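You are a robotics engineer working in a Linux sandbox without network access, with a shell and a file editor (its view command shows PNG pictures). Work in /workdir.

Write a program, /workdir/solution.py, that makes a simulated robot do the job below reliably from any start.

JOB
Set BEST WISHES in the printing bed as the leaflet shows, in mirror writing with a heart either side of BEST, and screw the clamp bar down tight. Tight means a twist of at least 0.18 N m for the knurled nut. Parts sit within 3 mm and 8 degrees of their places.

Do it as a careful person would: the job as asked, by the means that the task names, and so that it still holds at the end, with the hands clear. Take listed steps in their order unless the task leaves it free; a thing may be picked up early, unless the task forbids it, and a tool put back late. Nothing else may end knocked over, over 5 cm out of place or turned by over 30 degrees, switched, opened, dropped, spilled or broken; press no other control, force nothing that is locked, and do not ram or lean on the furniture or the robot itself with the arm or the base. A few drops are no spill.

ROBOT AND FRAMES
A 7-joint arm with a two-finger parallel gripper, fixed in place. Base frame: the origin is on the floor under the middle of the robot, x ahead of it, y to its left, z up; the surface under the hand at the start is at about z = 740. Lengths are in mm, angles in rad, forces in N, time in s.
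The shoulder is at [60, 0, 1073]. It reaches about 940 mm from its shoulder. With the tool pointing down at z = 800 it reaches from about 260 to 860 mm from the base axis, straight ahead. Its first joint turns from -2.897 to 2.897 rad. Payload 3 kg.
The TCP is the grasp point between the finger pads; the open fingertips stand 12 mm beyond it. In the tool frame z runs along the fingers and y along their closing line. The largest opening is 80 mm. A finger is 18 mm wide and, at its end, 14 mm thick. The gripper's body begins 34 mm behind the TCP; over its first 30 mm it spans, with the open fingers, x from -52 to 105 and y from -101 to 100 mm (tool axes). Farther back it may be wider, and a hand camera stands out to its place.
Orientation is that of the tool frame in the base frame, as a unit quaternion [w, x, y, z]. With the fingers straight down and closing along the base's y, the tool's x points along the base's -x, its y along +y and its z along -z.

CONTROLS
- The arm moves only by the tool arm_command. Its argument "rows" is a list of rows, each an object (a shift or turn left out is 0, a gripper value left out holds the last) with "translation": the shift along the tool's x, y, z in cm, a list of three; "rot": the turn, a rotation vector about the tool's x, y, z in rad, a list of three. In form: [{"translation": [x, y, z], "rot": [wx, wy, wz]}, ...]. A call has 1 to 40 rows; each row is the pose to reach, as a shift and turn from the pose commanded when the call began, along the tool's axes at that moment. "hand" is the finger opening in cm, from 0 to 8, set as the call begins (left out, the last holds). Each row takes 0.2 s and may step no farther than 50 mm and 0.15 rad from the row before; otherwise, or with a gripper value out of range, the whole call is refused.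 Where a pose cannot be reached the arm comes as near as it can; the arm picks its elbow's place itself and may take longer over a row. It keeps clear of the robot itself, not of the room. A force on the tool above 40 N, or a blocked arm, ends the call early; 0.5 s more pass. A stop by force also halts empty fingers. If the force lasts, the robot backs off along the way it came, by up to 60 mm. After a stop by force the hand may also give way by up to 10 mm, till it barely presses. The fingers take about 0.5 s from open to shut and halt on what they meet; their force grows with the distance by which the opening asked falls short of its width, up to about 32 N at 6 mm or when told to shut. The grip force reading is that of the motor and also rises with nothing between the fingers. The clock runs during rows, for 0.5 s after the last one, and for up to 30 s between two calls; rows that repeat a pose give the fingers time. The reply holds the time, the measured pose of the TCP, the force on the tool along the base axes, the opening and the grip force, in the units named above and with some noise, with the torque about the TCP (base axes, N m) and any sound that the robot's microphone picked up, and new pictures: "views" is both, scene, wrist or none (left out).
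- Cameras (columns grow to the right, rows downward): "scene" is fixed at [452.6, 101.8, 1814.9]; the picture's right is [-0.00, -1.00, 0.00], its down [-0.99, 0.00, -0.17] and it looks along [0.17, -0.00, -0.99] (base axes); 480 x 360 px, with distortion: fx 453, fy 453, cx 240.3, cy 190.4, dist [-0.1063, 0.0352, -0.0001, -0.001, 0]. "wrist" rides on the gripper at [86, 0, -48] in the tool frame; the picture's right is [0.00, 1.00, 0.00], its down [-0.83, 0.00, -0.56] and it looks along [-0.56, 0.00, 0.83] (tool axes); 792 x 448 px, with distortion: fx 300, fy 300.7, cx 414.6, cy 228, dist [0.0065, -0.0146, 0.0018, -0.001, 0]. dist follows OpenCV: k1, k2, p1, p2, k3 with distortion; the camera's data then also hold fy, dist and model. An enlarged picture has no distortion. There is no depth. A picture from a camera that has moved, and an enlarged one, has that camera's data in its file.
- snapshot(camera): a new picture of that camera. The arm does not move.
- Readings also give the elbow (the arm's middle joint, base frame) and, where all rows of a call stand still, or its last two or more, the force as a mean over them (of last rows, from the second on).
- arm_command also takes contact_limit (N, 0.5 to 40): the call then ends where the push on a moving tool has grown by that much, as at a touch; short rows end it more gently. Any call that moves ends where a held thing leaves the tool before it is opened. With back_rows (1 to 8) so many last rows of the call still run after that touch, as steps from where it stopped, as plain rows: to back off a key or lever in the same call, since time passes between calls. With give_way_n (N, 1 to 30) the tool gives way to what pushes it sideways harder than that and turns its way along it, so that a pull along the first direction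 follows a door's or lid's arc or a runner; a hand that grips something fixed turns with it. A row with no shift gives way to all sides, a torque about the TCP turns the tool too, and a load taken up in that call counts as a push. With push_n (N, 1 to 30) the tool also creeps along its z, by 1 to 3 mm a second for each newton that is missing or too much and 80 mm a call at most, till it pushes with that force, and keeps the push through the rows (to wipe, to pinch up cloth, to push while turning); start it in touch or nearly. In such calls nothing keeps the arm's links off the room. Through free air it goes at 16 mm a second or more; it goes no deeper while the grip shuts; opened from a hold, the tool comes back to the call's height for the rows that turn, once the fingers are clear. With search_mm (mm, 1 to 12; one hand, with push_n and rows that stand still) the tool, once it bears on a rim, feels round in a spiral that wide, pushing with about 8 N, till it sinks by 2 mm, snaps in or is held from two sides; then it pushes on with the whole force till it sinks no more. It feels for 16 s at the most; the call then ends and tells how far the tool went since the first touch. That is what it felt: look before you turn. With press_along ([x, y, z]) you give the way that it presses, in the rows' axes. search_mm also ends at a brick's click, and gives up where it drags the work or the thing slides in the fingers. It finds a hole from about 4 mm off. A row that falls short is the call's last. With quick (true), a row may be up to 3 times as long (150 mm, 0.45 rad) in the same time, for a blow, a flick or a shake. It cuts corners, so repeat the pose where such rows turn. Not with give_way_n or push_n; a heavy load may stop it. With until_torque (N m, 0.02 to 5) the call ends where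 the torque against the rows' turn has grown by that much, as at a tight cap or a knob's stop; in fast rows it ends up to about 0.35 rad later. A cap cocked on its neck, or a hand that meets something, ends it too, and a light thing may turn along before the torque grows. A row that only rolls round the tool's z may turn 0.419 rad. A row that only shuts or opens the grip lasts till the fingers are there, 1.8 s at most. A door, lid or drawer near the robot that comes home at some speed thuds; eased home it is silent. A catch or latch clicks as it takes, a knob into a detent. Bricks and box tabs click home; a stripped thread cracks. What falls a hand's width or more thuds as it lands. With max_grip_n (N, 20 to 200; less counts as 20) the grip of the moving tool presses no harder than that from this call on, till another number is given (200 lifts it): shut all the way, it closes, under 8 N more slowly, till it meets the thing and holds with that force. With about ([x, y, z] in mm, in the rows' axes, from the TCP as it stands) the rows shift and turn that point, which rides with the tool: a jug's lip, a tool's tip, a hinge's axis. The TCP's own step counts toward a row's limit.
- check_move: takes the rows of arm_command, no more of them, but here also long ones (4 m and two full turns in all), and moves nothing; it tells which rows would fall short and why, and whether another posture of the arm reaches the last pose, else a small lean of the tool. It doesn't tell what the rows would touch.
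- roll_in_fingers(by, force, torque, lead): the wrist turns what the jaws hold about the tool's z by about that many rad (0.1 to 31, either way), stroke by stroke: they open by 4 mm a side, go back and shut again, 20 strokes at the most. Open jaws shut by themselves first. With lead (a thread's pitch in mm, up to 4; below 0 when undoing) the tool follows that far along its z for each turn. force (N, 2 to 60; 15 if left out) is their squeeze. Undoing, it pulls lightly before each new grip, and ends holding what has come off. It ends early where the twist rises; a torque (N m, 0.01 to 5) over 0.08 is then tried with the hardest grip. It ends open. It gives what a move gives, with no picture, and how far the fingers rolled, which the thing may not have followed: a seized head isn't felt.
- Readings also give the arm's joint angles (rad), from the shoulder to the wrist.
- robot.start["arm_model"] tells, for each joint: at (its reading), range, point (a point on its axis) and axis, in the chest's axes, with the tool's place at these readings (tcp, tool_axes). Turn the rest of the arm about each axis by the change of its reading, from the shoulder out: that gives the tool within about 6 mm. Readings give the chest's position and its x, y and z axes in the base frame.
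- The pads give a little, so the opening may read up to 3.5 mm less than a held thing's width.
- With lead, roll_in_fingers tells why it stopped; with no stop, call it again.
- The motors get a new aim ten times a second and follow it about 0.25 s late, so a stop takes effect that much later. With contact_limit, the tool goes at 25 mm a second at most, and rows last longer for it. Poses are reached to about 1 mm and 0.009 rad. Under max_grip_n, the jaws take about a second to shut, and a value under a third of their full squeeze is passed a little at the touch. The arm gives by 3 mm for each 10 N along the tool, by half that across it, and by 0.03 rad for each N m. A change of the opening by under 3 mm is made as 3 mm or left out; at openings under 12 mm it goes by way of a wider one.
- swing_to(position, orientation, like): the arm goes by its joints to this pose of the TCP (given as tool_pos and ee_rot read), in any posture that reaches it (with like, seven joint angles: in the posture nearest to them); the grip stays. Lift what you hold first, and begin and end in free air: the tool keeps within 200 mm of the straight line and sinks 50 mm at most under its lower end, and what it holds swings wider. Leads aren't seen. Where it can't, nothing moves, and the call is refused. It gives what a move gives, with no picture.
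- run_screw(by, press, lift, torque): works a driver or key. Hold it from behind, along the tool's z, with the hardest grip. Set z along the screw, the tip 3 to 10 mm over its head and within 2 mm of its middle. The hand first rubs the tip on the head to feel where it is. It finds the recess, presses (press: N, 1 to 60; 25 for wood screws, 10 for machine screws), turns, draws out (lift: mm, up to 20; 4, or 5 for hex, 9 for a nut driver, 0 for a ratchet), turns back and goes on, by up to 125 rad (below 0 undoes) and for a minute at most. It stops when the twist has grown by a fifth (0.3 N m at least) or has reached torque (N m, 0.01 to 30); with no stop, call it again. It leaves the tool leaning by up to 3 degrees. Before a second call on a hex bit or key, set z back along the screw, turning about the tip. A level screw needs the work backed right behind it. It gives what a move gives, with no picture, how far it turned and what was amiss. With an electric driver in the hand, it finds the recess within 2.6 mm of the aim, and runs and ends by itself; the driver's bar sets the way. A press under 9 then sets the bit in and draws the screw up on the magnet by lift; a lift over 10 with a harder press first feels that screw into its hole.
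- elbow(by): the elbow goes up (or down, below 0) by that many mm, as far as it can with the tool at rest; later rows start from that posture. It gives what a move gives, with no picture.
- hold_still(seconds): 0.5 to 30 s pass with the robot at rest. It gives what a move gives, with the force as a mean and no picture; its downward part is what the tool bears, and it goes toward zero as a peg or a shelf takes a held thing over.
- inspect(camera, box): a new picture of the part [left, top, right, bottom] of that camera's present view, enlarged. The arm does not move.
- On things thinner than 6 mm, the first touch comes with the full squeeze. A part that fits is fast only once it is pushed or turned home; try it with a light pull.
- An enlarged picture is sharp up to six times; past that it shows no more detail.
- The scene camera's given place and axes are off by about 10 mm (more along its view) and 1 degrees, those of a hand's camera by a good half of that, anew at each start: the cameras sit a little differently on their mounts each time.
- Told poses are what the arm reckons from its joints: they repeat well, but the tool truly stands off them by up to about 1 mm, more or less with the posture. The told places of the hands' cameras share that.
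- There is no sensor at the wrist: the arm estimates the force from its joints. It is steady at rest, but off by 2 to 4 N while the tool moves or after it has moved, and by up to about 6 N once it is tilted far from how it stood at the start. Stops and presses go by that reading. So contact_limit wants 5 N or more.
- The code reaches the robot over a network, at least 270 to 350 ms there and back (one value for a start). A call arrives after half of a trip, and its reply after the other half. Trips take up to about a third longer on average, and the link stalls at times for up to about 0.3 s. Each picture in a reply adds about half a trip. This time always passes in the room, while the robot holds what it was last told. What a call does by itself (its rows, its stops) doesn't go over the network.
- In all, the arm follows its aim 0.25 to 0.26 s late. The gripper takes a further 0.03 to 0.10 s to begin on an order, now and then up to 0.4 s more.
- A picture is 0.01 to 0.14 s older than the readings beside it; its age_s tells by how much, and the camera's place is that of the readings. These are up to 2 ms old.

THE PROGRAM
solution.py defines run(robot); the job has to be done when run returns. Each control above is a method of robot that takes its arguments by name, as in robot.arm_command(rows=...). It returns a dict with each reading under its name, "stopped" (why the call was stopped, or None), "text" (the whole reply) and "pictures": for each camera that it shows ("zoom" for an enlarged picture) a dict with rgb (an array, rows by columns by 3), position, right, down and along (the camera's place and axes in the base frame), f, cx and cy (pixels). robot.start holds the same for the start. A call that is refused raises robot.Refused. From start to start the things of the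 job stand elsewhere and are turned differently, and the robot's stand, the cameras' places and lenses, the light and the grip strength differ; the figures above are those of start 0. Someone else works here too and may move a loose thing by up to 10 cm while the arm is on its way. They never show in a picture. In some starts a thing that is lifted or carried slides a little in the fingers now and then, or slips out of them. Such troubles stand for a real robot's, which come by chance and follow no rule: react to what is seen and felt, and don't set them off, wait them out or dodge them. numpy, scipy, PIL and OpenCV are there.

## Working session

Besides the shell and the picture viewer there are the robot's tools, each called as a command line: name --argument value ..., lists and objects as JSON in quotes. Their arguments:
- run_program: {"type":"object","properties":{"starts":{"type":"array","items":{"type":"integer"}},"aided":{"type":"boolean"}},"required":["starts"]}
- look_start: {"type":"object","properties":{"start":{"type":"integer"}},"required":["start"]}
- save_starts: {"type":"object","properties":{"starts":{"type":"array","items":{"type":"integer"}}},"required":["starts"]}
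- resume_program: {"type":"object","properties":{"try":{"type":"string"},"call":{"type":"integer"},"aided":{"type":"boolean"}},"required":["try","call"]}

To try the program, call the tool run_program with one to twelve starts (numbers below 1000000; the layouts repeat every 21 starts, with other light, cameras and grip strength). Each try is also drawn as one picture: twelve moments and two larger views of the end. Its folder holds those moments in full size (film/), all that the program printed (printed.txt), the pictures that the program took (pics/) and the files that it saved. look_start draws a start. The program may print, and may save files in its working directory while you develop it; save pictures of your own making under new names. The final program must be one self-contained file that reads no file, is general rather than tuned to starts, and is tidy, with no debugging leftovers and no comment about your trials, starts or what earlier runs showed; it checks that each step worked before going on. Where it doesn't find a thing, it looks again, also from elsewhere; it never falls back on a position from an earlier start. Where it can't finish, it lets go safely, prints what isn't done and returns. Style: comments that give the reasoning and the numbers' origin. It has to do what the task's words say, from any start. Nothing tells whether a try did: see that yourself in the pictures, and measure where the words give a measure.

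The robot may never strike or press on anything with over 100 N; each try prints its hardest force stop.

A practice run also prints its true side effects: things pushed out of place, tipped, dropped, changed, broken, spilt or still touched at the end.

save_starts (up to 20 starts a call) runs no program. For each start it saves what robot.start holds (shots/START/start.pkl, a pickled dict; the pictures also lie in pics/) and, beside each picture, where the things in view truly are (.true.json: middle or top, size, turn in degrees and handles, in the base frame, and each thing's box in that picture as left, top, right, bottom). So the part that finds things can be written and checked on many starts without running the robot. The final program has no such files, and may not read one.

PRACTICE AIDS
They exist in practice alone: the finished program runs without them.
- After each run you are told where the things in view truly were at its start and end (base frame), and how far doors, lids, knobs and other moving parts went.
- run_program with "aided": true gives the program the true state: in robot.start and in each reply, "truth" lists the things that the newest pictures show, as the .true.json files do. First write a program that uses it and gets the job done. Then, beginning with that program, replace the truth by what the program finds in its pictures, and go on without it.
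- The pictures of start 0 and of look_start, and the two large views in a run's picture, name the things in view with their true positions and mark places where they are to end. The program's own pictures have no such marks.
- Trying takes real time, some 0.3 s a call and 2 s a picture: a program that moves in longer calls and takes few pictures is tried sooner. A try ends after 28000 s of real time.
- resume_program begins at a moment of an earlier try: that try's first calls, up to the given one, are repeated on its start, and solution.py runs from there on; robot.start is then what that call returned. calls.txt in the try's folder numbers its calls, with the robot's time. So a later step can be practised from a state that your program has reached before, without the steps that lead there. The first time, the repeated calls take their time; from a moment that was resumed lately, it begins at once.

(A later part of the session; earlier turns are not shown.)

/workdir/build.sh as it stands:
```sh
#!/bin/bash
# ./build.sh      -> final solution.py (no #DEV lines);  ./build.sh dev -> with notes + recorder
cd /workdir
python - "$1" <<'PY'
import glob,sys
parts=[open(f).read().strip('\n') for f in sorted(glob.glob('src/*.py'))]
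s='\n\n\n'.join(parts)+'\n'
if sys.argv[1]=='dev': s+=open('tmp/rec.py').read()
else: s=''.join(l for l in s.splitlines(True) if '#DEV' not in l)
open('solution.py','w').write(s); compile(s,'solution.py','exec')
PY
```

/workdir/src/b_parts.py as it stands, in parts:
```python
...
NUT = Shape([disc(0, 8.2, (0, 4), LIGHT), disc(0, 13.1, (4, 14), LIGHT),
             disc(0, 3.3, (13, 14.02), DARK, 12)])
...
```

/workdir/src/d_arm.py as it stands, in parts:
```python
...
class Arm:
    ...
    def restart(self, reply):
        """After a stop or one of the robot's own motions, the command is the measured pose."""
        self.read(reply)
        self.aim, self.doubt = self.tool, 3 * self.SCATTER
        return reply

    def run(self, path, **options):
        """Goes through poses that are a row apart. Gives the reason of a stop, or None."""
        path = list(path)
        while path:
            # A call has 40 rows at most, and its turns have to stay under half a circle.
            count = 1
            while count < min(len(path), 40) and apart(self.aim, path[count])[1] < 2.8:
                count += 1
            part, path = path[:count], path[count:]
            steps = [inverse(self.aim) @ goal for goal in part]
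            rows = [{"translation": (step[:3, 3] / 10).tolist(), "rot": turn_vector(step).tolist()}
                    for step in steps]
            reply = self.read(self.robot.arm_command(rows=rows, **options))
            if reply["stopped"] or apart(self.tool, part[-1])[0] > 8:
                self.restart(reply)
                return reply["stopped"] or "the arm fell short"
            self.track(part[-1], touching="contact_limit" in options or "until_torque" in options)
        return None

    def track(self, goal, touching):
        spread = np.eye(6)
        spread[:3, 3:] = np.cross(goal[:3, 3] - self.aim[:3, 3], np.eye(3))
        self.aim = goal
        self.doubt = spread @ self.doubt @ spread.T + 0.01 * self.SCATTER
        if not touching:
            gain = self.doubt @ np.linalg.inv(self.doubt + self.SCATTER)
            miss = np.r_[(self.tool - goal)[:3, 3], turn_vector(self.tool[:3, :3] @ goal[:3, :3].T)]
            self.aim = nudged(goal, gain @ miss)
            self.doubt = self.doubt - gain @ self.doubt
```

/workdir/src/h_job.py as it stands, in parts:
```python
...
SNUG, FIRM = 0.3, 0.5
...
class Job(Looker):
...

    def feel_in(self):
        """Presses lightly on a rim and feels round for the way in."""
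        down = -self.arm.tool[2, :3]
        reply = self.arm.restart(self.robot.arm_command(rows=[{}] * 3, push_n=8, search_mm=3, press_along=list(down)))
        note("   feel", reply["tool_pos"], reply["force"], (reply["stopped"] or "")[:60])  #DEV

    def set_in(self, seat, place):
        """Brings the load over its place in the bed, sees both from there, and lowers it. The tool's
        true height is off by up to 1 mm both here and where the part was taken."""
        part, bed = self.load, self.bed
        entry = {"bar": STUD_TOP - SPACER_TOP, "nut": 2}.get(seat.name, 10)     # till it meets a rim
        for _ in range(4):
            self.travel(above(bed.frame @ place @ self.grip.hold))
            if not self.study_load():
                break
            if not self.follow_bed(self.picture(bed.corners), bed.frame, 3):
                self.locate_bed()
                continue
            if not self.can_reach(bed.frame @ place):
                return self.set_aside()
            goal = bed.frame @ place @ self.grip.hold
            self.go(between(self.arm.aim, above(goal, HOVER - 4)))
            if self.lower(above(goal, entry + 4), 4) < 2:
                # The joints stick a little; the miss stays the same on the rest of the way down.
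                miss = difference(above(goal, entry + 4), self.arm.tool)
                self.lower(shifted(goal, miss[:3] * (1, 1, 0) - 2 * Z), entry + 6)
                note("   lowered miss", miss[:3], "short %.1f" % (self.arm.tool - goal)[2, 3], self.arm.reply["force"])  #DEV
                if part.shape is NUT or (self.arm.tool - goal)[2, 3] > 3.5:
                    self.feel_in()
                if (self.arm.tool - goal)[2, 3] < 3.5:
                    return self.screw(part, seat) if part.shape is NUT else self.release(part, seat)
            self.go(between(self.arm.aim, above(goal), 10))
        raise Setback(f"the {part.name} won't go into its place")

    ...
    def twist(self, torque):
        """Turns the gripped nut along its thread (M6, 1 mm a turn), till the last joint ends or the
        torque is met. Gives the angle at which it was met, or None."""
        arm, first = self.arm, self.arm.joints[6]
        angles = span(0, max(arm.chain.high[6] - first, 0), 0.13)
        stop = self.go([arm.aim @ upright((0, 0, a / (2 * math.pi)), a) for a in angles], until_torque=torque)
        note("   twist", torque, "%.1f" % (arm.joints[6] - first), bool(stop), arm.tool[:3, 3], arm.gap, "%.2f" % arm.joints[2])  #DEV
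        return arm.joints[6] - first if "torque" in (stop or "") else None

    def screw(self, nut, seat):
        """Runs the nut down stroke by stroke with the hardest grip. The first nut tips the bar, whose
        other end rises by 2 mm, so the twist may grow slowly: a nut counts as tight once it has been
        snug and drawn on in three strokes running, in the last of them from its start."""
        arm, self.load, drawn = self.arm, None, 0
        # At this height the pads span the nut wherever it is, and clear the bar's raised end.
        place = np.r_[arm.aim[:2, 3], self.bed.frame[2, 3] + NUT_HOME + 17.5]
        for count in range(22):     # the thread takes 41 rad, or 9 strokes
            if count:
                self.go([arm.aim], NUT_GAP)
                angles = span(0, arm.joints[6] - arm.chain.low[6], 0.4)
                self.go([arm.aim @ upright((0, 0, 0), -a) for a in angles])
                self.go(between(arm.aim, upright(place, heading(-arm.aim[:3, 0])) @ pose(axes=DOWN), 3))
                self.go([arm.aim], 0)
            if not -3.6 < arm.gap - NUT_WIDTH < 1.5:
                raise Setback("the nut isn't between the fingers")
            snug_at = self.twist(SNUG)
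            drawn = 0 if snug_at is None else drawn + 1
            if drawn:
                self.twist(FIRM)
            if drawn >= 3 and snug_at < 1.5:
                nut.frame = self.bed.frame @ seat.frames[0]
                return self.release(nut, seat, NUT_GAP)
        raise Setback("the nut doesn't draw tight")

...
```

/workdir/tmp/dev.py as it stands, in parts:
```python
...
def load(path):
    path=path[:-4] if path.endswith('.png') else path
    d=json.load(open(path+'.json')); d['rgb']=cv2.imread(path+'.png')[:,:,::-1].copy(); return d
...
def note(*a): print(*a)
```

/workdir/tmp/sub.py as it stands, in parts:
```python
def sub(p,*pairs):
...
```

run_program --starts '[3,5,7,8]'

```text
start 3: the program ran to its end; ended at 1087 s after 468 calls; force stops 0; side effects: none; picture: runs/025_start3/film.png
truly, at the start (base frame, mm): printing bed middle [715.0, 150.0, 763.0], turned -90.0 degrees; heart block middle [754.0, 15.0, 764.0], turned -107.0 degrees; letter b block middle [610.0, 390.0, 764.0], turned 61.0 degrees; letter e block middle [761.0, 290.0, 764.0], turned 96.0 degrees; letter s block middle [507.0, 179.0, 764.0], turned -70.0 degrees; letter t block middle [846.0, -109.0, 759.0], turned -101.0 degrees; heart block middle [710.0, 301.0, 764.0], turned 21.0 degrees; letter w block middle [542.0, 99.0, 764.0], turned 80.0 degrees; letter i block middle [654.0, 543.0, 764.0], turned -61.0 degrees; letter s block middle [653.0, 9.0, 764.0], turned 153.0 degrees; letter h block middle [762.0, -179.0, 764.0], turned 152.0 degrees; letter e block middle [659.0, 343.0, 764.0], turned -56.0 degrees; letter s block middle [524.0, 131.0, 764.0], turned -84.0 degrees; clamp bar middle [466.0, -63.0, 754.0], turned 111.0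 degrees; knurled nut middle [616.0, 466.0, 755.0], turned 23.0 degrees; knurled nut middle [736.0, -236.0, 755.0], turned 48.0 degrees
truly, at the end (base frame, mm): printing bed middle [712.0, 149.0, 763.0], turned -92.0 degrees; heart block middle [746.0, 196.0, 772.0], turned -91.0 degrees; letter b block middle [744.0, 119.0, 772.0], turned -92.0 degrees; letter e block middle [680.0, 179.0, 772.0], turned -91.0 degrees; letter s block middle [681.0, 198.0, 772.0], turned -92.0 degrees; letter t block middle [745.0, 177.0, 772.0], turned -92.0 degrees; heart block middle [743.0, 99.0, 772.0], turned -92.0 degrees; letter w block middle [679.0, 101.0, 772.0], turned -91.0 degrees; letter i block middle [679.0, 120.0, 772.0], turned 89.0 degrees; letter s block middle [745.0, 157.0, 772.0], turned -92.0 degrees; letter h block middle [679.0, 159.0, 772.0], turned 89.0 degrees; letter e block middle [744.0, 138.0, 772.0], turned -92.0 degrees; letter s block middle [679.0, 140.0, 772.0], turned -92.0 degrees; clamp bar middle [712.0, 149.0, 774.0], turned 89.0 degrees; knurled nut middle [710.0, 60.0, 777.0], turned -166.0 degrees; knurled nut middle [714.0, 238.0, 778.0], turned -89.0 degrees
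Setback: row 1 steps farther than a row can; nothing moved
The type is set and the clamp bar is screwed down.
cpu 72 calls 468

start 5: the program ran to its end; ended at 1118 s after 496 calls; force stops 0; side effects: none; picture: runs/025_start5/film.png
truly, at the start (base frame, mm): printing bed middle [612.0, 541.0, 763.0], turned -45.0 degrees; heart block middle [750.0, 459.0, 764.0], turned -53.0 degrees; letter b block middle [346.0, 689.0, 764.0], turned 19.0 degrees; letter e block middle [476.0, 684.0, 764.0], turned 76.0 degrees; letter s block middle [587.0, 280.0, 764.0], turned -132.0 degrees; letter t block middle [832.0, 235.0, 764.0], turned -72.0 degrees; heart block middle [375.0, 626.0, 764.0], turned -62.0 degrees; letter w block middle [433.0, 427.0, 764.0], turned 172.0 degrees; letter i block middle [450.0, 785.0, 764.0], turned 130.0 degrees; letter s block middle [653.0, 362.0, 764.0], turned -44.0 degrees; letter h block middle [824.0, 298.0, 764.0], turned -126.0 degrees; letter e block middle [460.0, 616.0, 764.0], turned 58.0 degrees; letter s block middle [289.0, 684.0, 764.0], turned -56.0 degrees; clamp bar middle [520.0, 449.0, 756.0], turned -45.0 degrees; knurled nut middle [299.0, 757.0, 755.0], turned -69.0 degrees; knurled nut middle [754.0, 248.0, 755.0], turned 163.0 degrees
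truly, at the end (base frame, mm): printing bed middle [590.0, 518.0, 763.0], turned -47.0 degrees; heart block middle [579.0, 576.0, 772.0], turned -46.0 degrees; letter b block middle [633.0, 519.0, 772.0], turned -47.0 degrees; letter e block middle [546.0, 517.0, 772.0], turned -47.0 degrees; letter s block middle [572.0, 488.0, 772.0], turned -46.0 degrees; letter t block middle [592.0, 561.0, 772.0], turned -47.0 degrees; heart block middle [646.0, 505.0, 772.0], turned -46.0 degrees; letter w block middle [600.0, 461.0, 772.0], turned -47.0 degrees; letter i block middle [586.0, 475.0, 772.0], turned 133.0 degrees; letter s block middle [606.0, 548.0, 772.0], turned -46.0 degrees; letter h block middle [559.0, 503.0, 772.0], turned 133.0 degrees; letter e block middle [620.0, 534.0, 772.0], turned -47.0 degrees; letter s block middle [533.0, 531.0, 772.0], turned -46.0 degrees; clamp bar middle [590.0, 518.0, 774.0], turned -46.0 degrees; knurled nut middle [529.0, 583.0, 778.0], turned 90.0 degrees; knurled nut middle [651.0, 453.0, 777.0], turned -5.0 degrees
Setback: the bar has left the fingers
The type is set and the clamp bar is screwed down.
cpu 82 calls 496

start 7: the program ran to its end; ended at 982 s after 438 calls; force stops 0; side effects: none; picture: runs/025_start7/film.png
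truly, at the start (base frame, mm): printing bed middle [628.0, 128.0, 763.0], turned -65.0 degrees; heart block middle [730.0, -62.0, 764.0], turned -134.0 degrees; letter b block middle [714.0, 403.0, 764.0], turned 127.0 degrees; letter e block middle [742.0, 352.0, 764.0], turned -61.0 degrees; letter s block middle [477.0, -57.0, 756.0], turned -2.0 degrees; letter t block middle [659.0, -129.0, 764.0], turned -103.0 degrees; heart block middle [804.0, 267.0, 764.0], turned -2.0 degrees; letter w block middle [373.0, -61.0, 756.0], turned -136.0 degrees; letter i block middle [772.0, 469.0, 764.0], turned -81.0 degrees; letter s block middle [768.0, 0.0, 764.0], turned -143.0 degrees; letter h block middle [733.0, -210.0, 764.0], turned -177.0 degrees; letter e block middle [736.0, 304.0, 764.0], turned 164.0 degrees; letter s block middle [553.0, 459.0, 764.0], turned 140.0 degrees; clamp bar middle [479.0, 341.0, 755.0], turned 83.0 degrees; knurled nut middle [702.0, 548.0, 755.0], turned 173.0 degrees; knurled nut middle [691.0, -216.0, 755.0], turned -55.0 degrees
truly, at the end (base frame, mm): printing bed middle [627.0, 126.0, 763.0], turned -66.0 degrees; heart block middle [636.0, 183.0, 772.0], turned -66.0 degrees; letter b block middle [668.0, 112.0, 772.0], turned -66.0 degrees; letter e block middle [660.0, 131.0, 772.0], turned -66.0 degrees; letter s block middle [652.0, 149.0, 772.0], turned -66.0 degrees; letter t block middle [644.0, 166.0, 772.0], turned -66.0 degrees; heart block middle [676.0, 95.0, 772.0], turned -66.0 degrees; letter w block middle [617.0, 69.0, 772.0], turned -66.0 degrees; letter i block middle [609.0, 86.0, 772.0], turned -65.0 degrees; letter s block middle [577.0, 156.0, 772.0], turned -66.0 degrees; letter h block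 middle [592.0, 122.0, 772.0], turned 115.0 degrees; letter e block middle [585.0, 140.0, 772.0], turned -66.0 degrees; letter s block middle [601.0, 103.0, 772.0], turned -67.0 degrees; clamp bar middle [627.0, 126.0, 774.0], turned 115.0 degrees; knurled nut middle [663.0, 45.0, 777.0], turned -8.0 degrees; knurled nut middle [590.0, 207.0, 778.0], turned 158.0 degrees
The type is set and the clamp bar is screwed down.
cpu 60 calls 438

start 8: the program ran to its end; ended at 995 s after 441 calls; force stops 0; side effects: none; picture: runs/025_start8/film.png
truly, at the start (base frame, mm): printing bed middle [715.0, 150.0, 763.0], turned -90.0 degrees; heart block middle [792.0, -26.0, 764.0], turned 161.0 degrees; letter b block middle [697.0, 386.0, 764.0], turned -18.0 degrees; letter e block middle [786.0, 295.0, 764.0], turned 7.0 degrees; letter s block middle [447.0, -82.0, 748.0], turned -54.0 degrees; letter t block middle [631.0, -124.0, 764.0], turned 4.0 degrees; heart block middle [746.0, 312.0, 764.0], turned 41.0 degrees; letter w block middle [585.0, -191.0, 764.0], turned -65.0 degrees; letter i block middle [752.0, 452.0, 764.0], turned 59.0 degrees; letter s block middle [796.0, 227.0, 764.0], turned -19.0 degrees; letter h block middle [739.0, -242.0, 764.0], turned -31.0 degrees; letter e block middle [623.0, 287.0, 764.0], turned 33.0 degrees; letter s block middle [537.0, 288.0, 764.0], turned 21.0 degrees; clamp bar middle [468.0, 28.0, 755.0], turned -150.0 degrees; knurled nut middle [614.0, 527.0, 755.0], turned -38.0 degrees; knurled nut middle [687.0, -268.0, 755.0], turned -45.0 degrees
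truly, at the end (base frame, mm): printing bed middle [715.0, 149.0, 763.0], turned -90.0 degrees; heart block middle [748.0, 198.0, 772.0], turned -90.0 degrees; letter b block middle [747.0, 119.0, 772.0], turned -91.0 degrees; letter e block middle [683.0, 178.0, 772.0], turned -90.0 degrees; letter s block middle [683.0, 198.0, 772.0], turned -90.0 degrees; letter t block middle [747.0, 179.0, 772.0], turned -90.0 degrees; heart block middle [747.0, 101.0, 772.0], turned -91.0 degrees; letter w block middle [683.0, 101.0, 772.0], turned -90.0 degrees; letter i block middle [683.0, 120.0, 772.0], turned 90.0 degrees; letter s block middle [682.0, 139.0, 772.0], turned -90.0 degrees; letter h block middle [682.0, 159.0, 772.0], turned -90.0 degrees; letter e block middle [748.0, 140.0, 772.0], turned -90.0 degrees; letter s block middle [748.0, 159.0, 772.0], turned -90.0 degrees; clamp bar middle [716.0, 149.0, 774.0], turned -90.0 degrees; knurled nut middle [715.0, 60.0, 777.0], turned 139.0 degrees; knurled nut middle [716.0, 238.0, 778.0], turned 177.0 degrees
The type is set and the clamp bar is screwed down.
cpu 66 calls 441
```

```bash
cd /workdir; cat tmp/lg.sh; tmp/lg.sh 025_start3 6; tmp/lg.sh 025_start5 8; for s in 3 5 7 8; do echo == $s; grep -c feel runs/025_start$s/log.txt; grep twist runs/025_start$s/log.txt | awk '{printf "%s:%s%s ", $2,$3,($4=="True"?"!":"")}'; echo; done
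```

```text
#!/bin/bash
# lg.sh folder [before] [after]: context round each setback
grep -B${2:-7} -A${3:-0} '^## call' /workdir/runs/$1/log.txt | cut -c1-${4:-170}
   load 0.72 [-0.1  0.4 -0.7] -0.5 | 0.75 [ 1.   0.4 -1.4] -0.1 | 25.0 
   bed 0.77 [-0.2 -0.6 -0.1] 0.0 deg 
   stop stopped in row 5: the force on the tool changed by as much as was asked; th [-1.6, -1.6, 1.2]
   lowered miss [0.4 0.5 0.2] short 0.6 [-1.6, -1.6, 1.2]
   feel [709.9, 59.3, 790.9] [-4.6, -9.6, 8.9] 
   twist 0.3 2.5 False [710.5  60.4 790.4] 24.6 -0.40
## call 284 Setback: row 1 steps farther than a row can; nothing moved
--
   twist 0.5 2.7 True [714.3 237.7 787.6] 24.6 -0.15
   twist 0.3 0.1 True [714.5 237.9 787.7] 24.6 0.66
   twist 0.5 2.7 True [714.4 237.8 787.4] 24.8 0.14
   bed 0.72 [ 0.2 -0.  -0. ] 0.2 deg 
   home nut 0.74 [-0.2  0.1  0.7] [0 0 0] 
   bed 0.72 [-0.2 -0.3 -0.1] -0.1 deg 
## call 468 The type is set and the clamp bar is screwed down.
## call 468 cpu 72 calls 468
   stop stopped in row 9: the force on the tool changed by as much as was asked; th [-2.1, -0.1, 0.6]
   lowered miss [0.2 0.1 0.1] short 0.6 [-2.1, -0.1, 0.6]
   bed 0.57 [ 0.1  0.  -0. ] -0.0 deg 
   home I 0.67 [-0.2 -0.1  0.6] [0.8 6.  0. ] 
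move bar [519.3 449.6 756.3] w11.3/16 [ 0.   0.  18.8] lean 0>0 seat t=575
   hover bar 0.60 [-1.5 -1.9  0.4] 0.3 deg [0 0 0]
   clasp 11.7 [0.7 0.1 0.3]
   stop stopped in row 4: the held thing left the tool; the commanded pose is now t [0.0, 0.0, 0.7]
## call 281 Setback: the bar has left the fingers
--
   twist 0.5 2.1 True [528.1 583.1 788.1] 24.7 0.27
   twist 0.3 0.4 True [528.5 583.2 788.4] 24.7 0.60
   twist 0.5 0.3 True [528.6 583.1 788.3] 24.7 0.56
   bed 0.65 [-0.4  0.4  0.1] 0.2 deg 
   home nut 0.64 [ 0.4 -0.1  0.7] [0 0 0] 
   bed 0.67 [-0.2 -1.2 -0.2] -0.0 deg 
   home heart 0.25 [-0.2 -0.2 -0. ] [ 8.5 16.3 10.8] NOT HOME
   bed 0.65 [-0.3  0.1  0.1] 0.0 deg 
## call 496 The type is set and the clamp bar is screwed down.
## call 496 cpu 82 calls 496
== 3
2
0.3:2.5 0.3:1.8 0.3:4.3 0.3:4.3 0.3:1.1! 0.5:3.4 0.3:4.3 0.3:0.8! 0.5:3.6 0.3:4.3 0.3:4.3 0.3:0.7! 0.5:3.7 0.3:0.1! 0.5:4.3 0.3:0.2! 0.5:4.1 0.3:1.4 0.3:4.5 0.3:4.5 0.3:4.5 0.3:4.5 0.3:4.0! 0.5:1.0 0.3:1.4! 0.5:2.7! 0.3:0.1! 0.5:2.7! 
== 5
2
0.3:2.1 0.3:4.7 0.3:4.7 0.3:4.7 0.3:4.7 0.3:4.7 0.3:4.7 0.3:4.7 0.3:1.9! 0.5:3.0 0.3:0.0! 0.5:4.7 0.3:0.2! 0.5:0.6! 0.3:1.7 0.3:4.7 0.3:4.7 0.3:4.7 0.3:4.7 0.3:4.7 0.3:3.8! 0.5:0.8! 0.3:0.0! 0.5:2.1! 0.3:0.4! 0.5:0.3! 
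== 7
2
0.3:3.9 0.3:4.2 0.3:4.2 0.3:4.3 0.3:4.2 0.3:2.8! 0.5:1.8 0.3:4.2 0.3:4.3 0.3:0.9! 0.5:0.1! 0.3:0.2! 0.5:2.5! 0.3:0.2! 0.5:0.5! 0.3:2.5 0.3:4.1 0.3:4.1 0.3:4.2 0.3:0.5! 0.5:3.7 0.3:4.2 0.3:2.6! 0.5:1.9 0.3:0.3! 0.5:0.1! 0.3:0.2! 0.5:0.9! 
== 8
3
0.3:1.7 0.3:2.9! 0.5:1.8 0.3:0.5! 0.5:3.9 0.3:4.4 0.3:4.4 0.3:4.4 0.3:4.4 0.3:4.4 0.3:2.8! 0.5:1.9 0.3:0.9! 0.5:3.6 0.3:3.9! 0.5:0.9 0.3:0.2! 0.5:4.2 0.3:2.7 0.3:4.5 0.3:4.5 0.3:2.8! 0.5:2.0 0.3:4.5 0.3:4.5! 0.5:0.5 0.3:0.2! 0.5:4.3 0.3:0.4! 0.5:4.2 
```

View /workdir/runs/025_start5/film.png

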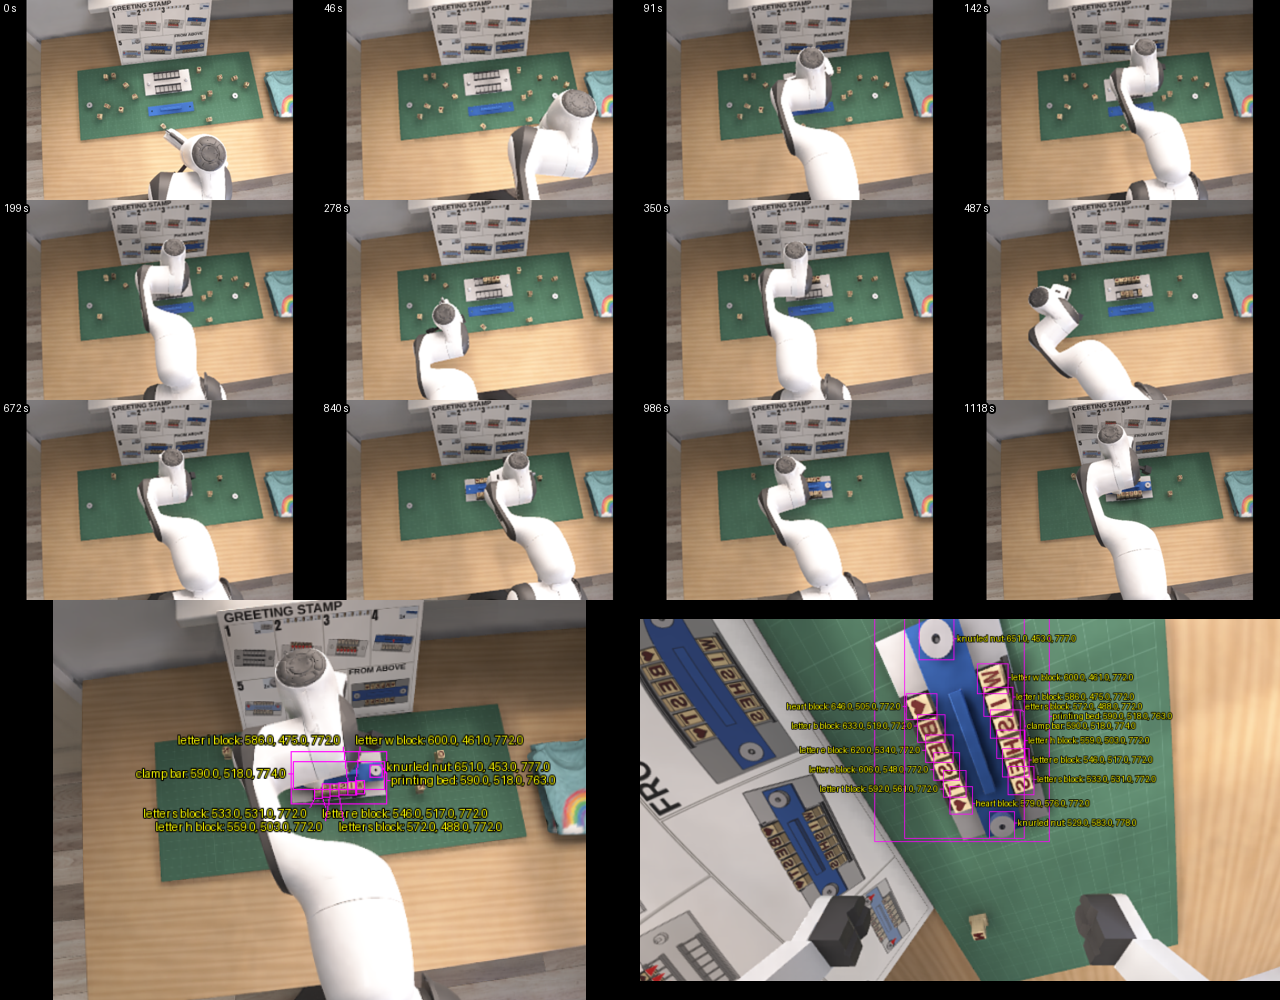

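```bash
cd /workdir && python - <<'E'
import pickle,numpy as np
st,calls=pickle.load(open('runs/025_start3/replies.pkl','rb'))
for i in range(279,285):
    n,kw,r=calls[i]
    rows=kw.get('rows')
    print(i,n,{k:v for k,v in kw.items() if k!='rows'}, rows and len(rows), rows and {k:np.round(v,4).tolist() for k,v in rows[0].items()}, r if isinstance(r,str) else (r['tool_pos'],r['stopped']))
# largest accepted sideways part in big roll rows
import glob
m=[]
for f in glob.glob('runs/025_*/replies.pkl'):
    st,calls=pickle.load(open(f,'rb'))
    for n,kw,r in calls:
        if n=='arm_command' and not isinstance(r,str):
            w=kw['rows'][0]
            if 'rot' in w and abs(w['rot'][2])>0.15: m.append((np.hypot(*w['rot'][:2]),np.linalg.norm(w['translation'])))
m=np.array(m);print(len(m),m.max(axis=0))
E
```

```text
279 arm_command {'until_torque': 0.3} 22 {'translation': [0.0, 0.0, 0.0], 'rot': [0.0, 0.0, 0.0]} ([710.4, 60.4, 790.4], None)
280 arm_command {'until_torque': 0.3} 1 {'translation': [0.0, 0.0, 0.0021], 'rot': [-0.0, -0.0, 0.1292]} ([710.5, 60.4, 790.4], None)
281 arm_command {'hand': 3.5} 1 {'translation': [0.0, 0.0, 0.0], 'rot': [0.0, 0.0, 0.0]} ([710.5, 60.3, 790.4], None)
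282 arm_command {} 8 {'translation': [0.0, 0.0, 0.0], 'rot': [0.0, 0.0, 0.0]} ([709.0, 63.2, 786.2], None)
283 arm_command {} 7 {'translation': [0.06, -0.1366, -0.1813], 'rot': [0.0002, -0.0008, -0.3695]} row 1 steps farther than a row can; nothing moved
284 arm_command {} 1 {'translation': [0.0, 0.0, 0.0], 'rot': [0.0, 0.0, 0.0]} ([709.0, 63.5, 786.2], None)
68 [0.00388909 0.15332259]
```

```bash
cd /workdir && for s in 3 5 7 8; do echo == $s; grep -E "lowered|feel|^calib|NOT HOME|LOST|SLID" runs/025_start$s/log.txt | cut -c1-120; done
```

```text
== 3
calibrated [0.8 0.7 0.8 0.7 0.8] [715.1 149.7 748.1] [-2.7 -3.4 -3.3 -8.7 -1.5 -7.3]
   lowered miss [ 0.  -0.3 -0.1] short 0.5 [0.3, -1.1, 1.5]
   lowered miss [0.5 0.3 0.1] short 0.9 [0.6, -2.1, 2.0]
   lowered miss [ 0.1 -0.1 -0. ] short 0.6 [0.5, 0.4, 0.4]
   lowered miss [ 0.2  0.  -0.4] short 0.6 [-1.4, 0.6, 5.0]
   lowered miss [ 0.2 -0.1  0.2] short 0.9 [0.1, -1.4, 1.1]
   lowered miss [ 0.2 -0.3 -0.3] short 0.4 [-0.1, -1.8, 2.5]
   lowered miss [-0.4  0.8 -0.5] short 0.4 [1.6, -3.6, 3.4]
   lowered miss [0.1 0.2 0.2] short 0.6 [-1.9, -1.0, 5.6]
   lowered miss [-0.2  0.2  0. ] short 0.8 [0.7, -2.3, 0.7]
   lowered miss [-0.3 -0.4 -0.3] short 0.7 [-1.4, -0.4, 0.6]
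   lowered miss [ 0.1  0.3 -0.1] short 0.9 [0.4, -1.2, 1.3]
   lowered miss [-0.1 -0.1  0.3] short 0.6 [0.8, -2.0, -1.0]
   lowered miss [-0.3 -0.1  0.3] short 1.0 [-0.8, -2.2, -0.3]
   lowered miss [0.4 0.5 0.2] short 0.6 [-1.6, -1.6, 1.2]
   feel [709.9, 59.3, 790.9] [-4.6, -9.6, 8.9] 
   lowered miss [-0.3 -0.   0. ] short 0.5 [0.2, -1.2, -0.2]
   feel [714.0, 237.7, 790.9] [-0.5, -1.5, 0.0] stopped in row 3: it sank and bears again, or is held from t
== 5
calibrated [0.7 0.6 0.7 0.6 0.6] [610.9 541.5 748. ] [ 1.7 -1.3  4.6  2.3 -0.1  0.4]
   lowered miss [-0.1 -0.1 -0.3] short 0.4 [-4.3, 1.4, 4.5]
   lowered miss [-0.1 -0.7  0.2] short 0.2 [-1.2, -0.3, 5.2]
   lowered miss [0.2 0.2 0.5] short 0.4 [1.0, -1.5, 4.0]
   lowered miss [-0.1 -0.5  0.1] short 0.4 [-0.8, 0.0, 4.4]
   lowered miss [ 0.  -0.1  0. ] short 0.4 [0.4, 0.0, 5.3]
   lowered miss [-0.4 -0.5  0.2] short 0.4 [1.6, -1.3, 4.8]
   lowered miss [ 0.1 -0.2  0.4] short 0.5 [-0.8, -1.0, 3.4]
   lowered miss [-0.2 -0.3  0. ] short 0.6 [0.1, 0.5, 1.8]
   lowered miss [-0.2  0.2  0.2] short 0.3 [0.0, 0.1, 2.5]
   lowered miss [ 0.3 -0.   0.4] short 0.1 [-0.1, -1.9, 5.8]
   lowered miss [-0.3 -0.3  0. ] short 1.7 [-0.6, 0.8, 1.6]
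   lowered miss [0.2 0.1 0.1] short 0.6 [-2.1, -0.1, 0.6]
   lowered miss [-0.2 -0.1  0.1] short 0.3 [-3.2, -0.1, 4.6]
   lowered miss [ 0.2 -0.6  0.5] short 0.4 [-1.2, 1.6, 1.3]
   feel [650.6, 453.1, 790.9] [0.2, 1.8, 0.7] stopped in row 3: it sank and bears again, or is held from t
   bed 0.37 [ 0.2 -3.3 -0. ] -0.4 deg LOST
   lowered miss [ 0.2 -0.4  0.7] short 0.4 [0.0, 0.7, 1.0]
   feel [528.4, 582.9, 791.5] [-2.1, 2.2, 0.7] stopped in row 3: it sank and bears again, or is held from t
   home heart 0.25 [-0.2 -0.2 -0. ] [ 8.5 16.3 10.8] NOT HOME
== 7
calibrated [0.8 0.7 0.8 0.7 0.8] [628.2 127.9 747.7] [ 4.3 -0.  -2.7 -1.7 -4.6  1. ]
   lowered miss [0.1 0.1 0.1] short 0.3 [-0.9, 0.4, 1.2]
   lowered miss [ 0.4 -0.4 -0.5] short 0.1 [-2.7, 3.0, 5.2]
   lowered miss [ 0.1  0.2 -0.2] short 0.9 [-0.6, 0.4, 1.5]
   lowered miss [ 0.2 -0.2  0.6] short 0.6 [-0.6, 0.2, 1.0]
   lowered miss [-0.  -0.1  0. ] short 0.1 [-2.4, -0.5, 4.0]
   lowered miss [ 0.1 -0.2  0.6] short 0.6 [-0.6, 0.1, 1.3]
   lowered miss [-0.  -0.6  0.4] short 0.3 [-0.8, 0.7, 1.6]
   lowered miss [-0.2  0.  -0.1] short 0.1 [-0.2, 1.1, 0.1]
   lowered miss [-0.1  0.5  0.3] short 0.1 [-0.7, 0.2, 0.3]
   lowered miss [-0.2  0.2 -0.1] short 0.5 [-1.5, 0.2, 5.7]
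   lowered miss [0.7 0.5 0.3] short 0.8 [-1.0, -0.2, 1.4]
   lowered miss [-0.2 -0.7 -0.4] short 0.2 [-0.8, 1.5, 0.8]
   lowered miss [-0.1 -0.1  0.6] short 0.5 [-2.1, 0.2, 5.1]
   lowered miss [-0.4 -0.3  0.3] short 0.3 [-0.6, -0.2, 0.0]
   feel [663.5, 45.7, 791.4] [-2.6, -0.3, 0.4] stopped in row 3: it sank and bears again, or is held from t
   lowered miss [-0.1  0.1  0.3] short 0.2 [-0.3, -0.1, 1.9]
   feel [589.8, 207.3, 790.9] [-3.0, 0.7, 7.6] 
== 8
calibrated [0.7 0.8 0.8 0.7 0.8] [714.6 150.1 747.5] [-0.   0.4  6.5 -3.3  3.6  2.2]
   lowered miss [-0.2 -0.4  0.4] short 0.7 [-1.3, -1.3, 3.7]
   lowered miss [-0.1  0.4  0.6] short 0.5 [-0.9, -1.5, 5.8]
   lowered miss [ 0.  -0.4  0.6] short 0.9 [1.1, -2.4, 0.4]
   lowered miss [0.4 0.3 0.9] short 7.3 [-1.1, -2.2, -1.8]
   feel [746.4, 160.3, 784.8] [2.1, -2.3, -0.7] stopped in row 3: it sank and bears again, or is held from t
   lowered miss [-0.1  0.   0.1] short 0.7 [-0.2, -2.6, 3.0]
   lowered miss [ 0.2 -0.   0.1] short 0.2 [-0.5, 1.6, 0.0]
   lowered miss [-0.  -0.2 -0.3] short 0.6 [-1.8, 1.1, 2.9]
   lowered miss [0.1 0.2 0.8] short 0.4 [-1.4, -0.8, -0.8]
   lowered miss [ 0.   0.1 -0.1] short 0.4 [-1.2, -3.3, 2.3]
   lowered miss [0.7 0.2 0.7] short 0.9 [0.0, -0.9, 0.4]
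   lowered miss [-0.5 -0.2  0.4] short 0.7 [-0.2, -1.3, 0.3]
   lowered miss [ 0.1 -0.   0.2] short 0.6 [-0.5, -0.6, -1.5]
   load 0.61 [-0.2  0.2 -0.3] -0.1 | 0.70 [ 0.1  0.3 -1. ] 0.3 | 11.7 SLID
   lowered miss [ 0.  -0.5 -0.1] short 0.8 [-0.5, -1.9, 2.4]
   lowered miss [ 0.1 -0.2  0.3] short 0.2 [-4.0, -0.6, 2.9]
   feel [714.2, 61.1, 790.9] [-1.6, -0.3, -0.9] stopped in row 3: it sank and bears again, or is held from t
   lowered miss [-0.2  0.2 -0.3] short 0.4 [0.2, 0.2, -2.1]
   feel [714.6, 238.3, 791.2] [0.3, -0.3, -2.0] stopped in row 3: it sank and bears again, or is held from t
```

```bash
cd /workdir && python - <<'E'
import pickle,numpy as np,glob
for f in sorted(glob.glob('runs/02[45]_*/replies.pkl')):
    st,calls=pickle.load(open(f,'rb'))
    for i,(n,kw,r) in enumerate(calls):
        if 'search_mm' in kw:
            p=calls[i-1][2]
            print(f[5:15],i,'dt %.1f'%(r['clock']-p['clock']),np.round(np.subtract(r['tool_pos'],p['tool_pos']),1),r['force'],'|',(r['stopped'] or 'NONE')[:200],'|',r['text'].split('1.0]]')[-1][:200].replace('\n',' '), '' if r['stopped'] else r['text'][:200].replace('\n',' '))
E
```

```text
024_start2 88 dt 2.9 [-1.4  0.1 -7.2] [-2.1, 0.5, 0.9] | stopped in row 3: it sank and bears again, or is held from two sides; the commanded pose is now the measured one |  stopped in row 3: it sank and bears again, or is held from two sides; the commanded pose is now the measured one 
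024_start2 105 dt 3.5 [ 2.3  0.  -9.5] [-2.7, -0.4, 1.9] | stopped in row 3: it sank and bears again, or is held from two sides; the commanded pose is now the measured one |  stopped in row 3: it sank and bears again, or is held from two sides; the commanded pose is now the measured one 
024_start2 123 dt 5.0 [-0.8  3.6 -9.9] [-1.3, 0.5, 0.7] | stopped in row 3: it sank and bears again, or is held from two sides; the commanded pose is now the measured one |  stopped in row 3: it sank and bears again, or is held from two sides; the commanded pose is now the measured one 
024_start2 155 dt 7.5 [-1.7  1.7 -9.3] [0.5, 1.7, 1.7] | stopped in row 3: it sank and bears again, or is held from two sides; the commanded pose is now the measured one |  stopped in row 3: it sank and bears again, or is held from two sides; the commanded pose is now the measured one 
024_start2 239 dt 2.8 [-0.7  0.2 -7.4] [-0.8, -1.7, 0.4] | stopped in row 3: it sank and bears again, or is held from two sides; the commanded pose is now the measured one |  stopped in row 3: it sank and bears again, or is held from two sides; the commanded pose is now the measured one 
024_start2 272 dt 7.2 [-1.4 -0.9 -7.6] [-0.1, -1.4, 1.5] | stopped in row 3: it sank and bears again, or is held from two sides; the commanded pose is now the measured one |  stopped in row 3: it sank and bears again, or is held from two sides; the commanded pose is now the measured one 
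024_start2 300 dt 6.0 [ -1.5   0.1 -12. ] [-1.5, 0.6, 0.6] | stopped in row 3: it sank and bears again, or is held from two sides; the commanded pose is now the measured one |  stopped in row 3: it sank and bears again, or is held from two sides; the commanded pose is now the measured one 
024_start2 316 dt 5.9 [-0.9 -0.4 -0.1] [-5.1, -1.2, 0.8] | stopped in row 3: it sank and bears again, or is held from two sides; the commanded pose is now the measured one |  stopped in row 3: it sank and bears again, or is held from two sides; the commanded pose is now the measured one 
024_start2 418 dt 6.6 [ 0.4  0.4 -2.7] [0.2, -0.7, 0.5] | stopped in row 3: it sank and bears again, or is held from two sides; the commanded pose is now the measured one |  stopped in row 3: it sank and bears again, or is held from two sides; the commanded pose is now the measured one 
024_start4 73 dt 3.0 [-1.6 -0.9 -7.9] [-0.8, -1.2, -0.7] | stopped in row 3: it sank and bears again, or is held from two sides; the commanded pose is now the measured one |  stopped in row 3: it sank and bears again, or is held from two sides; the commanded pose is now the measured one 
024_start4 102 dt 3.3 [ 2.5 -0.9 -9.7] [0.7, -0.3, 0.5] | stopped in row 3: it sank and bears again, or is held from two sides; the commanded pose is now the measured one |  stopped in row 3: it sank and bears again, or is held from two sides; the commanded pose is now the measured one 
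024_start4 314 dt 5.7 [-0.4 -0.2  0. ] [-1.1, 0.4, 0.4] | stopped in row 3: it sank and bears again, or is held from two sides; the commanded pose is now the measured one |  stopped in row 3: it sank and bears again, or is held from two sides; the commanded pose is now the measured one 
024_start4 401 dt 15.1 [-1.  -0.6 -0.1] [-4.3, -2.2, 2.2] | stopped in row 3: it sank and bears again, or is held from two sides; the commanded pose is now the measured one |  stopped in row 3: it sank and bears again, or is held from two sides; the commanded pose is now the measured one 
025_start3 278 dt 17.5 [-4.7 -0.9 -1.2] [-4.6, -9.6, 8.9] | NONE |  clock: 619.4 tool_pos: [709.9, 59.3, 790.9] ee_rot: [-0.007, -0.492, 0.87, -0.003] force: [-4.6, -9.6, 8.9] mean force: [-0.99, -3.07, 7.65] moment: [0.01, 0.03, -0.15] finger_gap: 24.6 gripper_force:
025_start3 409 dt 5.7 [-0.1  0.  -0.1] [-0.5, -1.5, 0.0] | stopped in row 3: it sank and bears again, or is held from two sides; the commanded pose is now the measured one |  stopped in row 3: it sank and bears again, or is held from two sides; the commanded pose is now the measured one 
025_start5 338 dt 16.6 [-4.  -5.3 -0.2] [0.2, 1.8, 0.7] | stopped in row 3: it sank and bears again, or is held from two sides; the commanded pose is now the measured one |  stopped in row 3: it sank and bears again, or is held from two sides; the commanded pose is now the measured one 
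025_start5 429 dt 6.1 [ 0.   0.3 -0.2] [-2.1, 2.2, 0.7] | stopped in row 3: it sank and bears again, or is held from two sides; the commanded pose is now the measured one |  stopped in row 3: it sank and bears again, or is held from two sides; the commanded pose is now the measured one 
025_start7 282 dt 6.0 [-0.9 -0.4 -0.1] [-2.6, -0.3, 0.4] | stopped in row 3: it sank and bears again, or is held from two sides; the commanded pose is now the measured one |  stopped in row 3: it sank and bears again, or is held from two sides; the commanded pose is now the measured one 
025_start7 371 dt 17.4 [-1.3 -0.1 -0.7] [-3.0, 0.7, 7.6] | NONE |  clock: 822.0 tool_pos: [589.8, 207.3, 790.9] ee_rot: [-0.002, -0.638, 0.77, -0.002] force: [-3.0, 0.7, 7.6] mean force: [-0.86, 0.71, 7.89] moment: [-0.1, 0.15, 0.15] finger_gap: 24.6 gripper_force: 3
025_start8 112 dt 6.8 [-1.2 -0.2 -6.5] [2.1, -2.3, -0.7] | stopped in row 3: it sank and bears again, or is held from two sides; the commanded pose is now the measured one |  stopped in row 3: it sank and bears again, or is held from two sides; the commanded pose is now the measured one 
025_start8 279 dt 3.6 [-0.1  0.1  0. ] [-1.6, -0.3, -0.9] | stopped in row 3: it sank and bears again, or is held from two sides; the commanded pose is now the measured one |  stopped in row 3: it sank and bears again, or is held from two sides; the commanded pose is now the measured one 
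025_start8 380 dt 7.0 [-0.1 -0.1 -0.2] [0.3, -0.3, -2.0] | stopped in row 3: it sank and bears again, or is held from two sides; the commanded pose is now the measured one |  stopped in row 3: it sank and bears again, or is held from two sides; the commanded pose is now the measured one 
```

```bash
cd /workdir && grep -h -B1 feel runs/024_start[24]/log.txt | grep lowered | cut -c1-80; cd tmp && cat sub.py && python - <<'E'
from sub import sub
sub('d_arm.py',
('''            self.track(part[-1], touching="contact_limit" in options or "until_torque" in options)
        return None

    def track(self, goal, touching):
''','''            self.track(part[-1], settled=not (path or "contact_limit" in options or "until_torque" in options))
        return None

    def track(self, goal, settled):
        """Only a pose measured at the end of a free move tells something of the command."""
'''),
('        if not touching:\n','        if settled:\n'))
sub('h_job.py',
(('    def feel_in(self):','    def set_in('),'''    def feel_in(self):
        """Presses lightly on a rim and feels round for the way in. Tells whether it found one."""
        down = -self.arm.tool[2, :3]
        reply = self.arm.restart(self.robot.arm_command(rows=[{}] * 3, push_n=8, search_mm=3, press_along=list(down)))
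        note("   feel", reply["tool_pos"], reply["force"], (reply["stopped"] or "")[:60])  #DEV
        return reply["stopped"] is not None

'''),
('''                if part.shape is NUT or (self.arm.tool - goal)[2, 3] > 3.5:
                    self.feel_in()
                if (self.arm.tool - goal)[2, 3] < 3.5:
''','''                sunk = (self.arm.tool - goal)[2, 3] < min(0.8 * entry, 3.5) or self.feel_in()
                if sunk and (self.arm.tool - goal)[2, 3] < 3.5:
'''),
('''Gives the angle at which it was met, or None."""''','''Gives the angle at which it was met, or inf."""'''),
('''if "torque" in (stop or "") else None
''','''if "torque" in (stop or "") else math.inf
'''),
('''snug and drawn on in three strokes running, in the last of them from its start."""''','''snug from the start, and drawn on from there, in three strokes running."""'''),
('''            drawn = 0 if snug_at is None else drawn + 1
            if drawn:
                self.twist(FIRM)
            if drawn >= 3 and snug_at < 1.5:
''','''            if snug_at < math.inf:
                self.twist(FIRM)
            drawn = drawn + 1 if snug_at < 1.5 else 0
            if drawn == 3:
'''))
E
cd .. && ./build.sh dev
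```

```text
   lowered miss [-0.1 -0.1 -0.4] short 8.6 [-2.5, -0.1, -0.6]
   lowered miss [-0.1  0.5  0.4] short 10.6 [-3.2, -1.1, 0.2]
   lowered miss [ 0.4 -0.5 -0.1] short 9.7 [-0.6, -0.8, 0.9]
   lowered miss [ 0.  -0.6 -0.3] short 9.9 [-0.2, -0.3, 0.2]
   lowered miss [ 0.5 -0.5 -0.2] short 7.4 [-0.7, -0.7, -0.2]
   lowered miss [0.1 0.5 0.2] short 7.6 [-0.9, -2.1, 1.2]
   lowered miss [ 0.4 -0.1 -0.1] short 13.2 [-1.5, -1.8, -0.7]
   lowered miss [0.  0.1 0.7] short 0.8 [-2.3, -0.4, -0.8]
   lowered miss [ 0.4 -0.3 -0.1] short 2.3 [-1.3, -0.5, 1.5]
   lowered miss [ 0.3 -0.2  0.5] short 8.3 [-1.7, -0.2, 0.0]
   lowered miss [-0.1  0.3  0.1] short 9.8 [0.5, -0.2, 1.1]
   lowered miss [-0.3  0.   0. ] short 0.2 [-2.2, -0.4, 3.9]
   lowered miss [-0.1  0.4  0.4] short 0.4 [0.3, -0.3, 1.6]
def sub(p,*pairs):
    p='/workdir/src/'+p; s=open(p).read()
    for a,b in pairs:
        if isinstance(a,tuple):
            i=s.index(a[0]); j=s.index(a[1],i) if a[1] else len(s); s=s[:i]+b+s[j:]; continue
        assert s.count(a)==1,(p,a,s.count(a))
        s=s.replace(a,b)
    open(p,'w').write(s)
```

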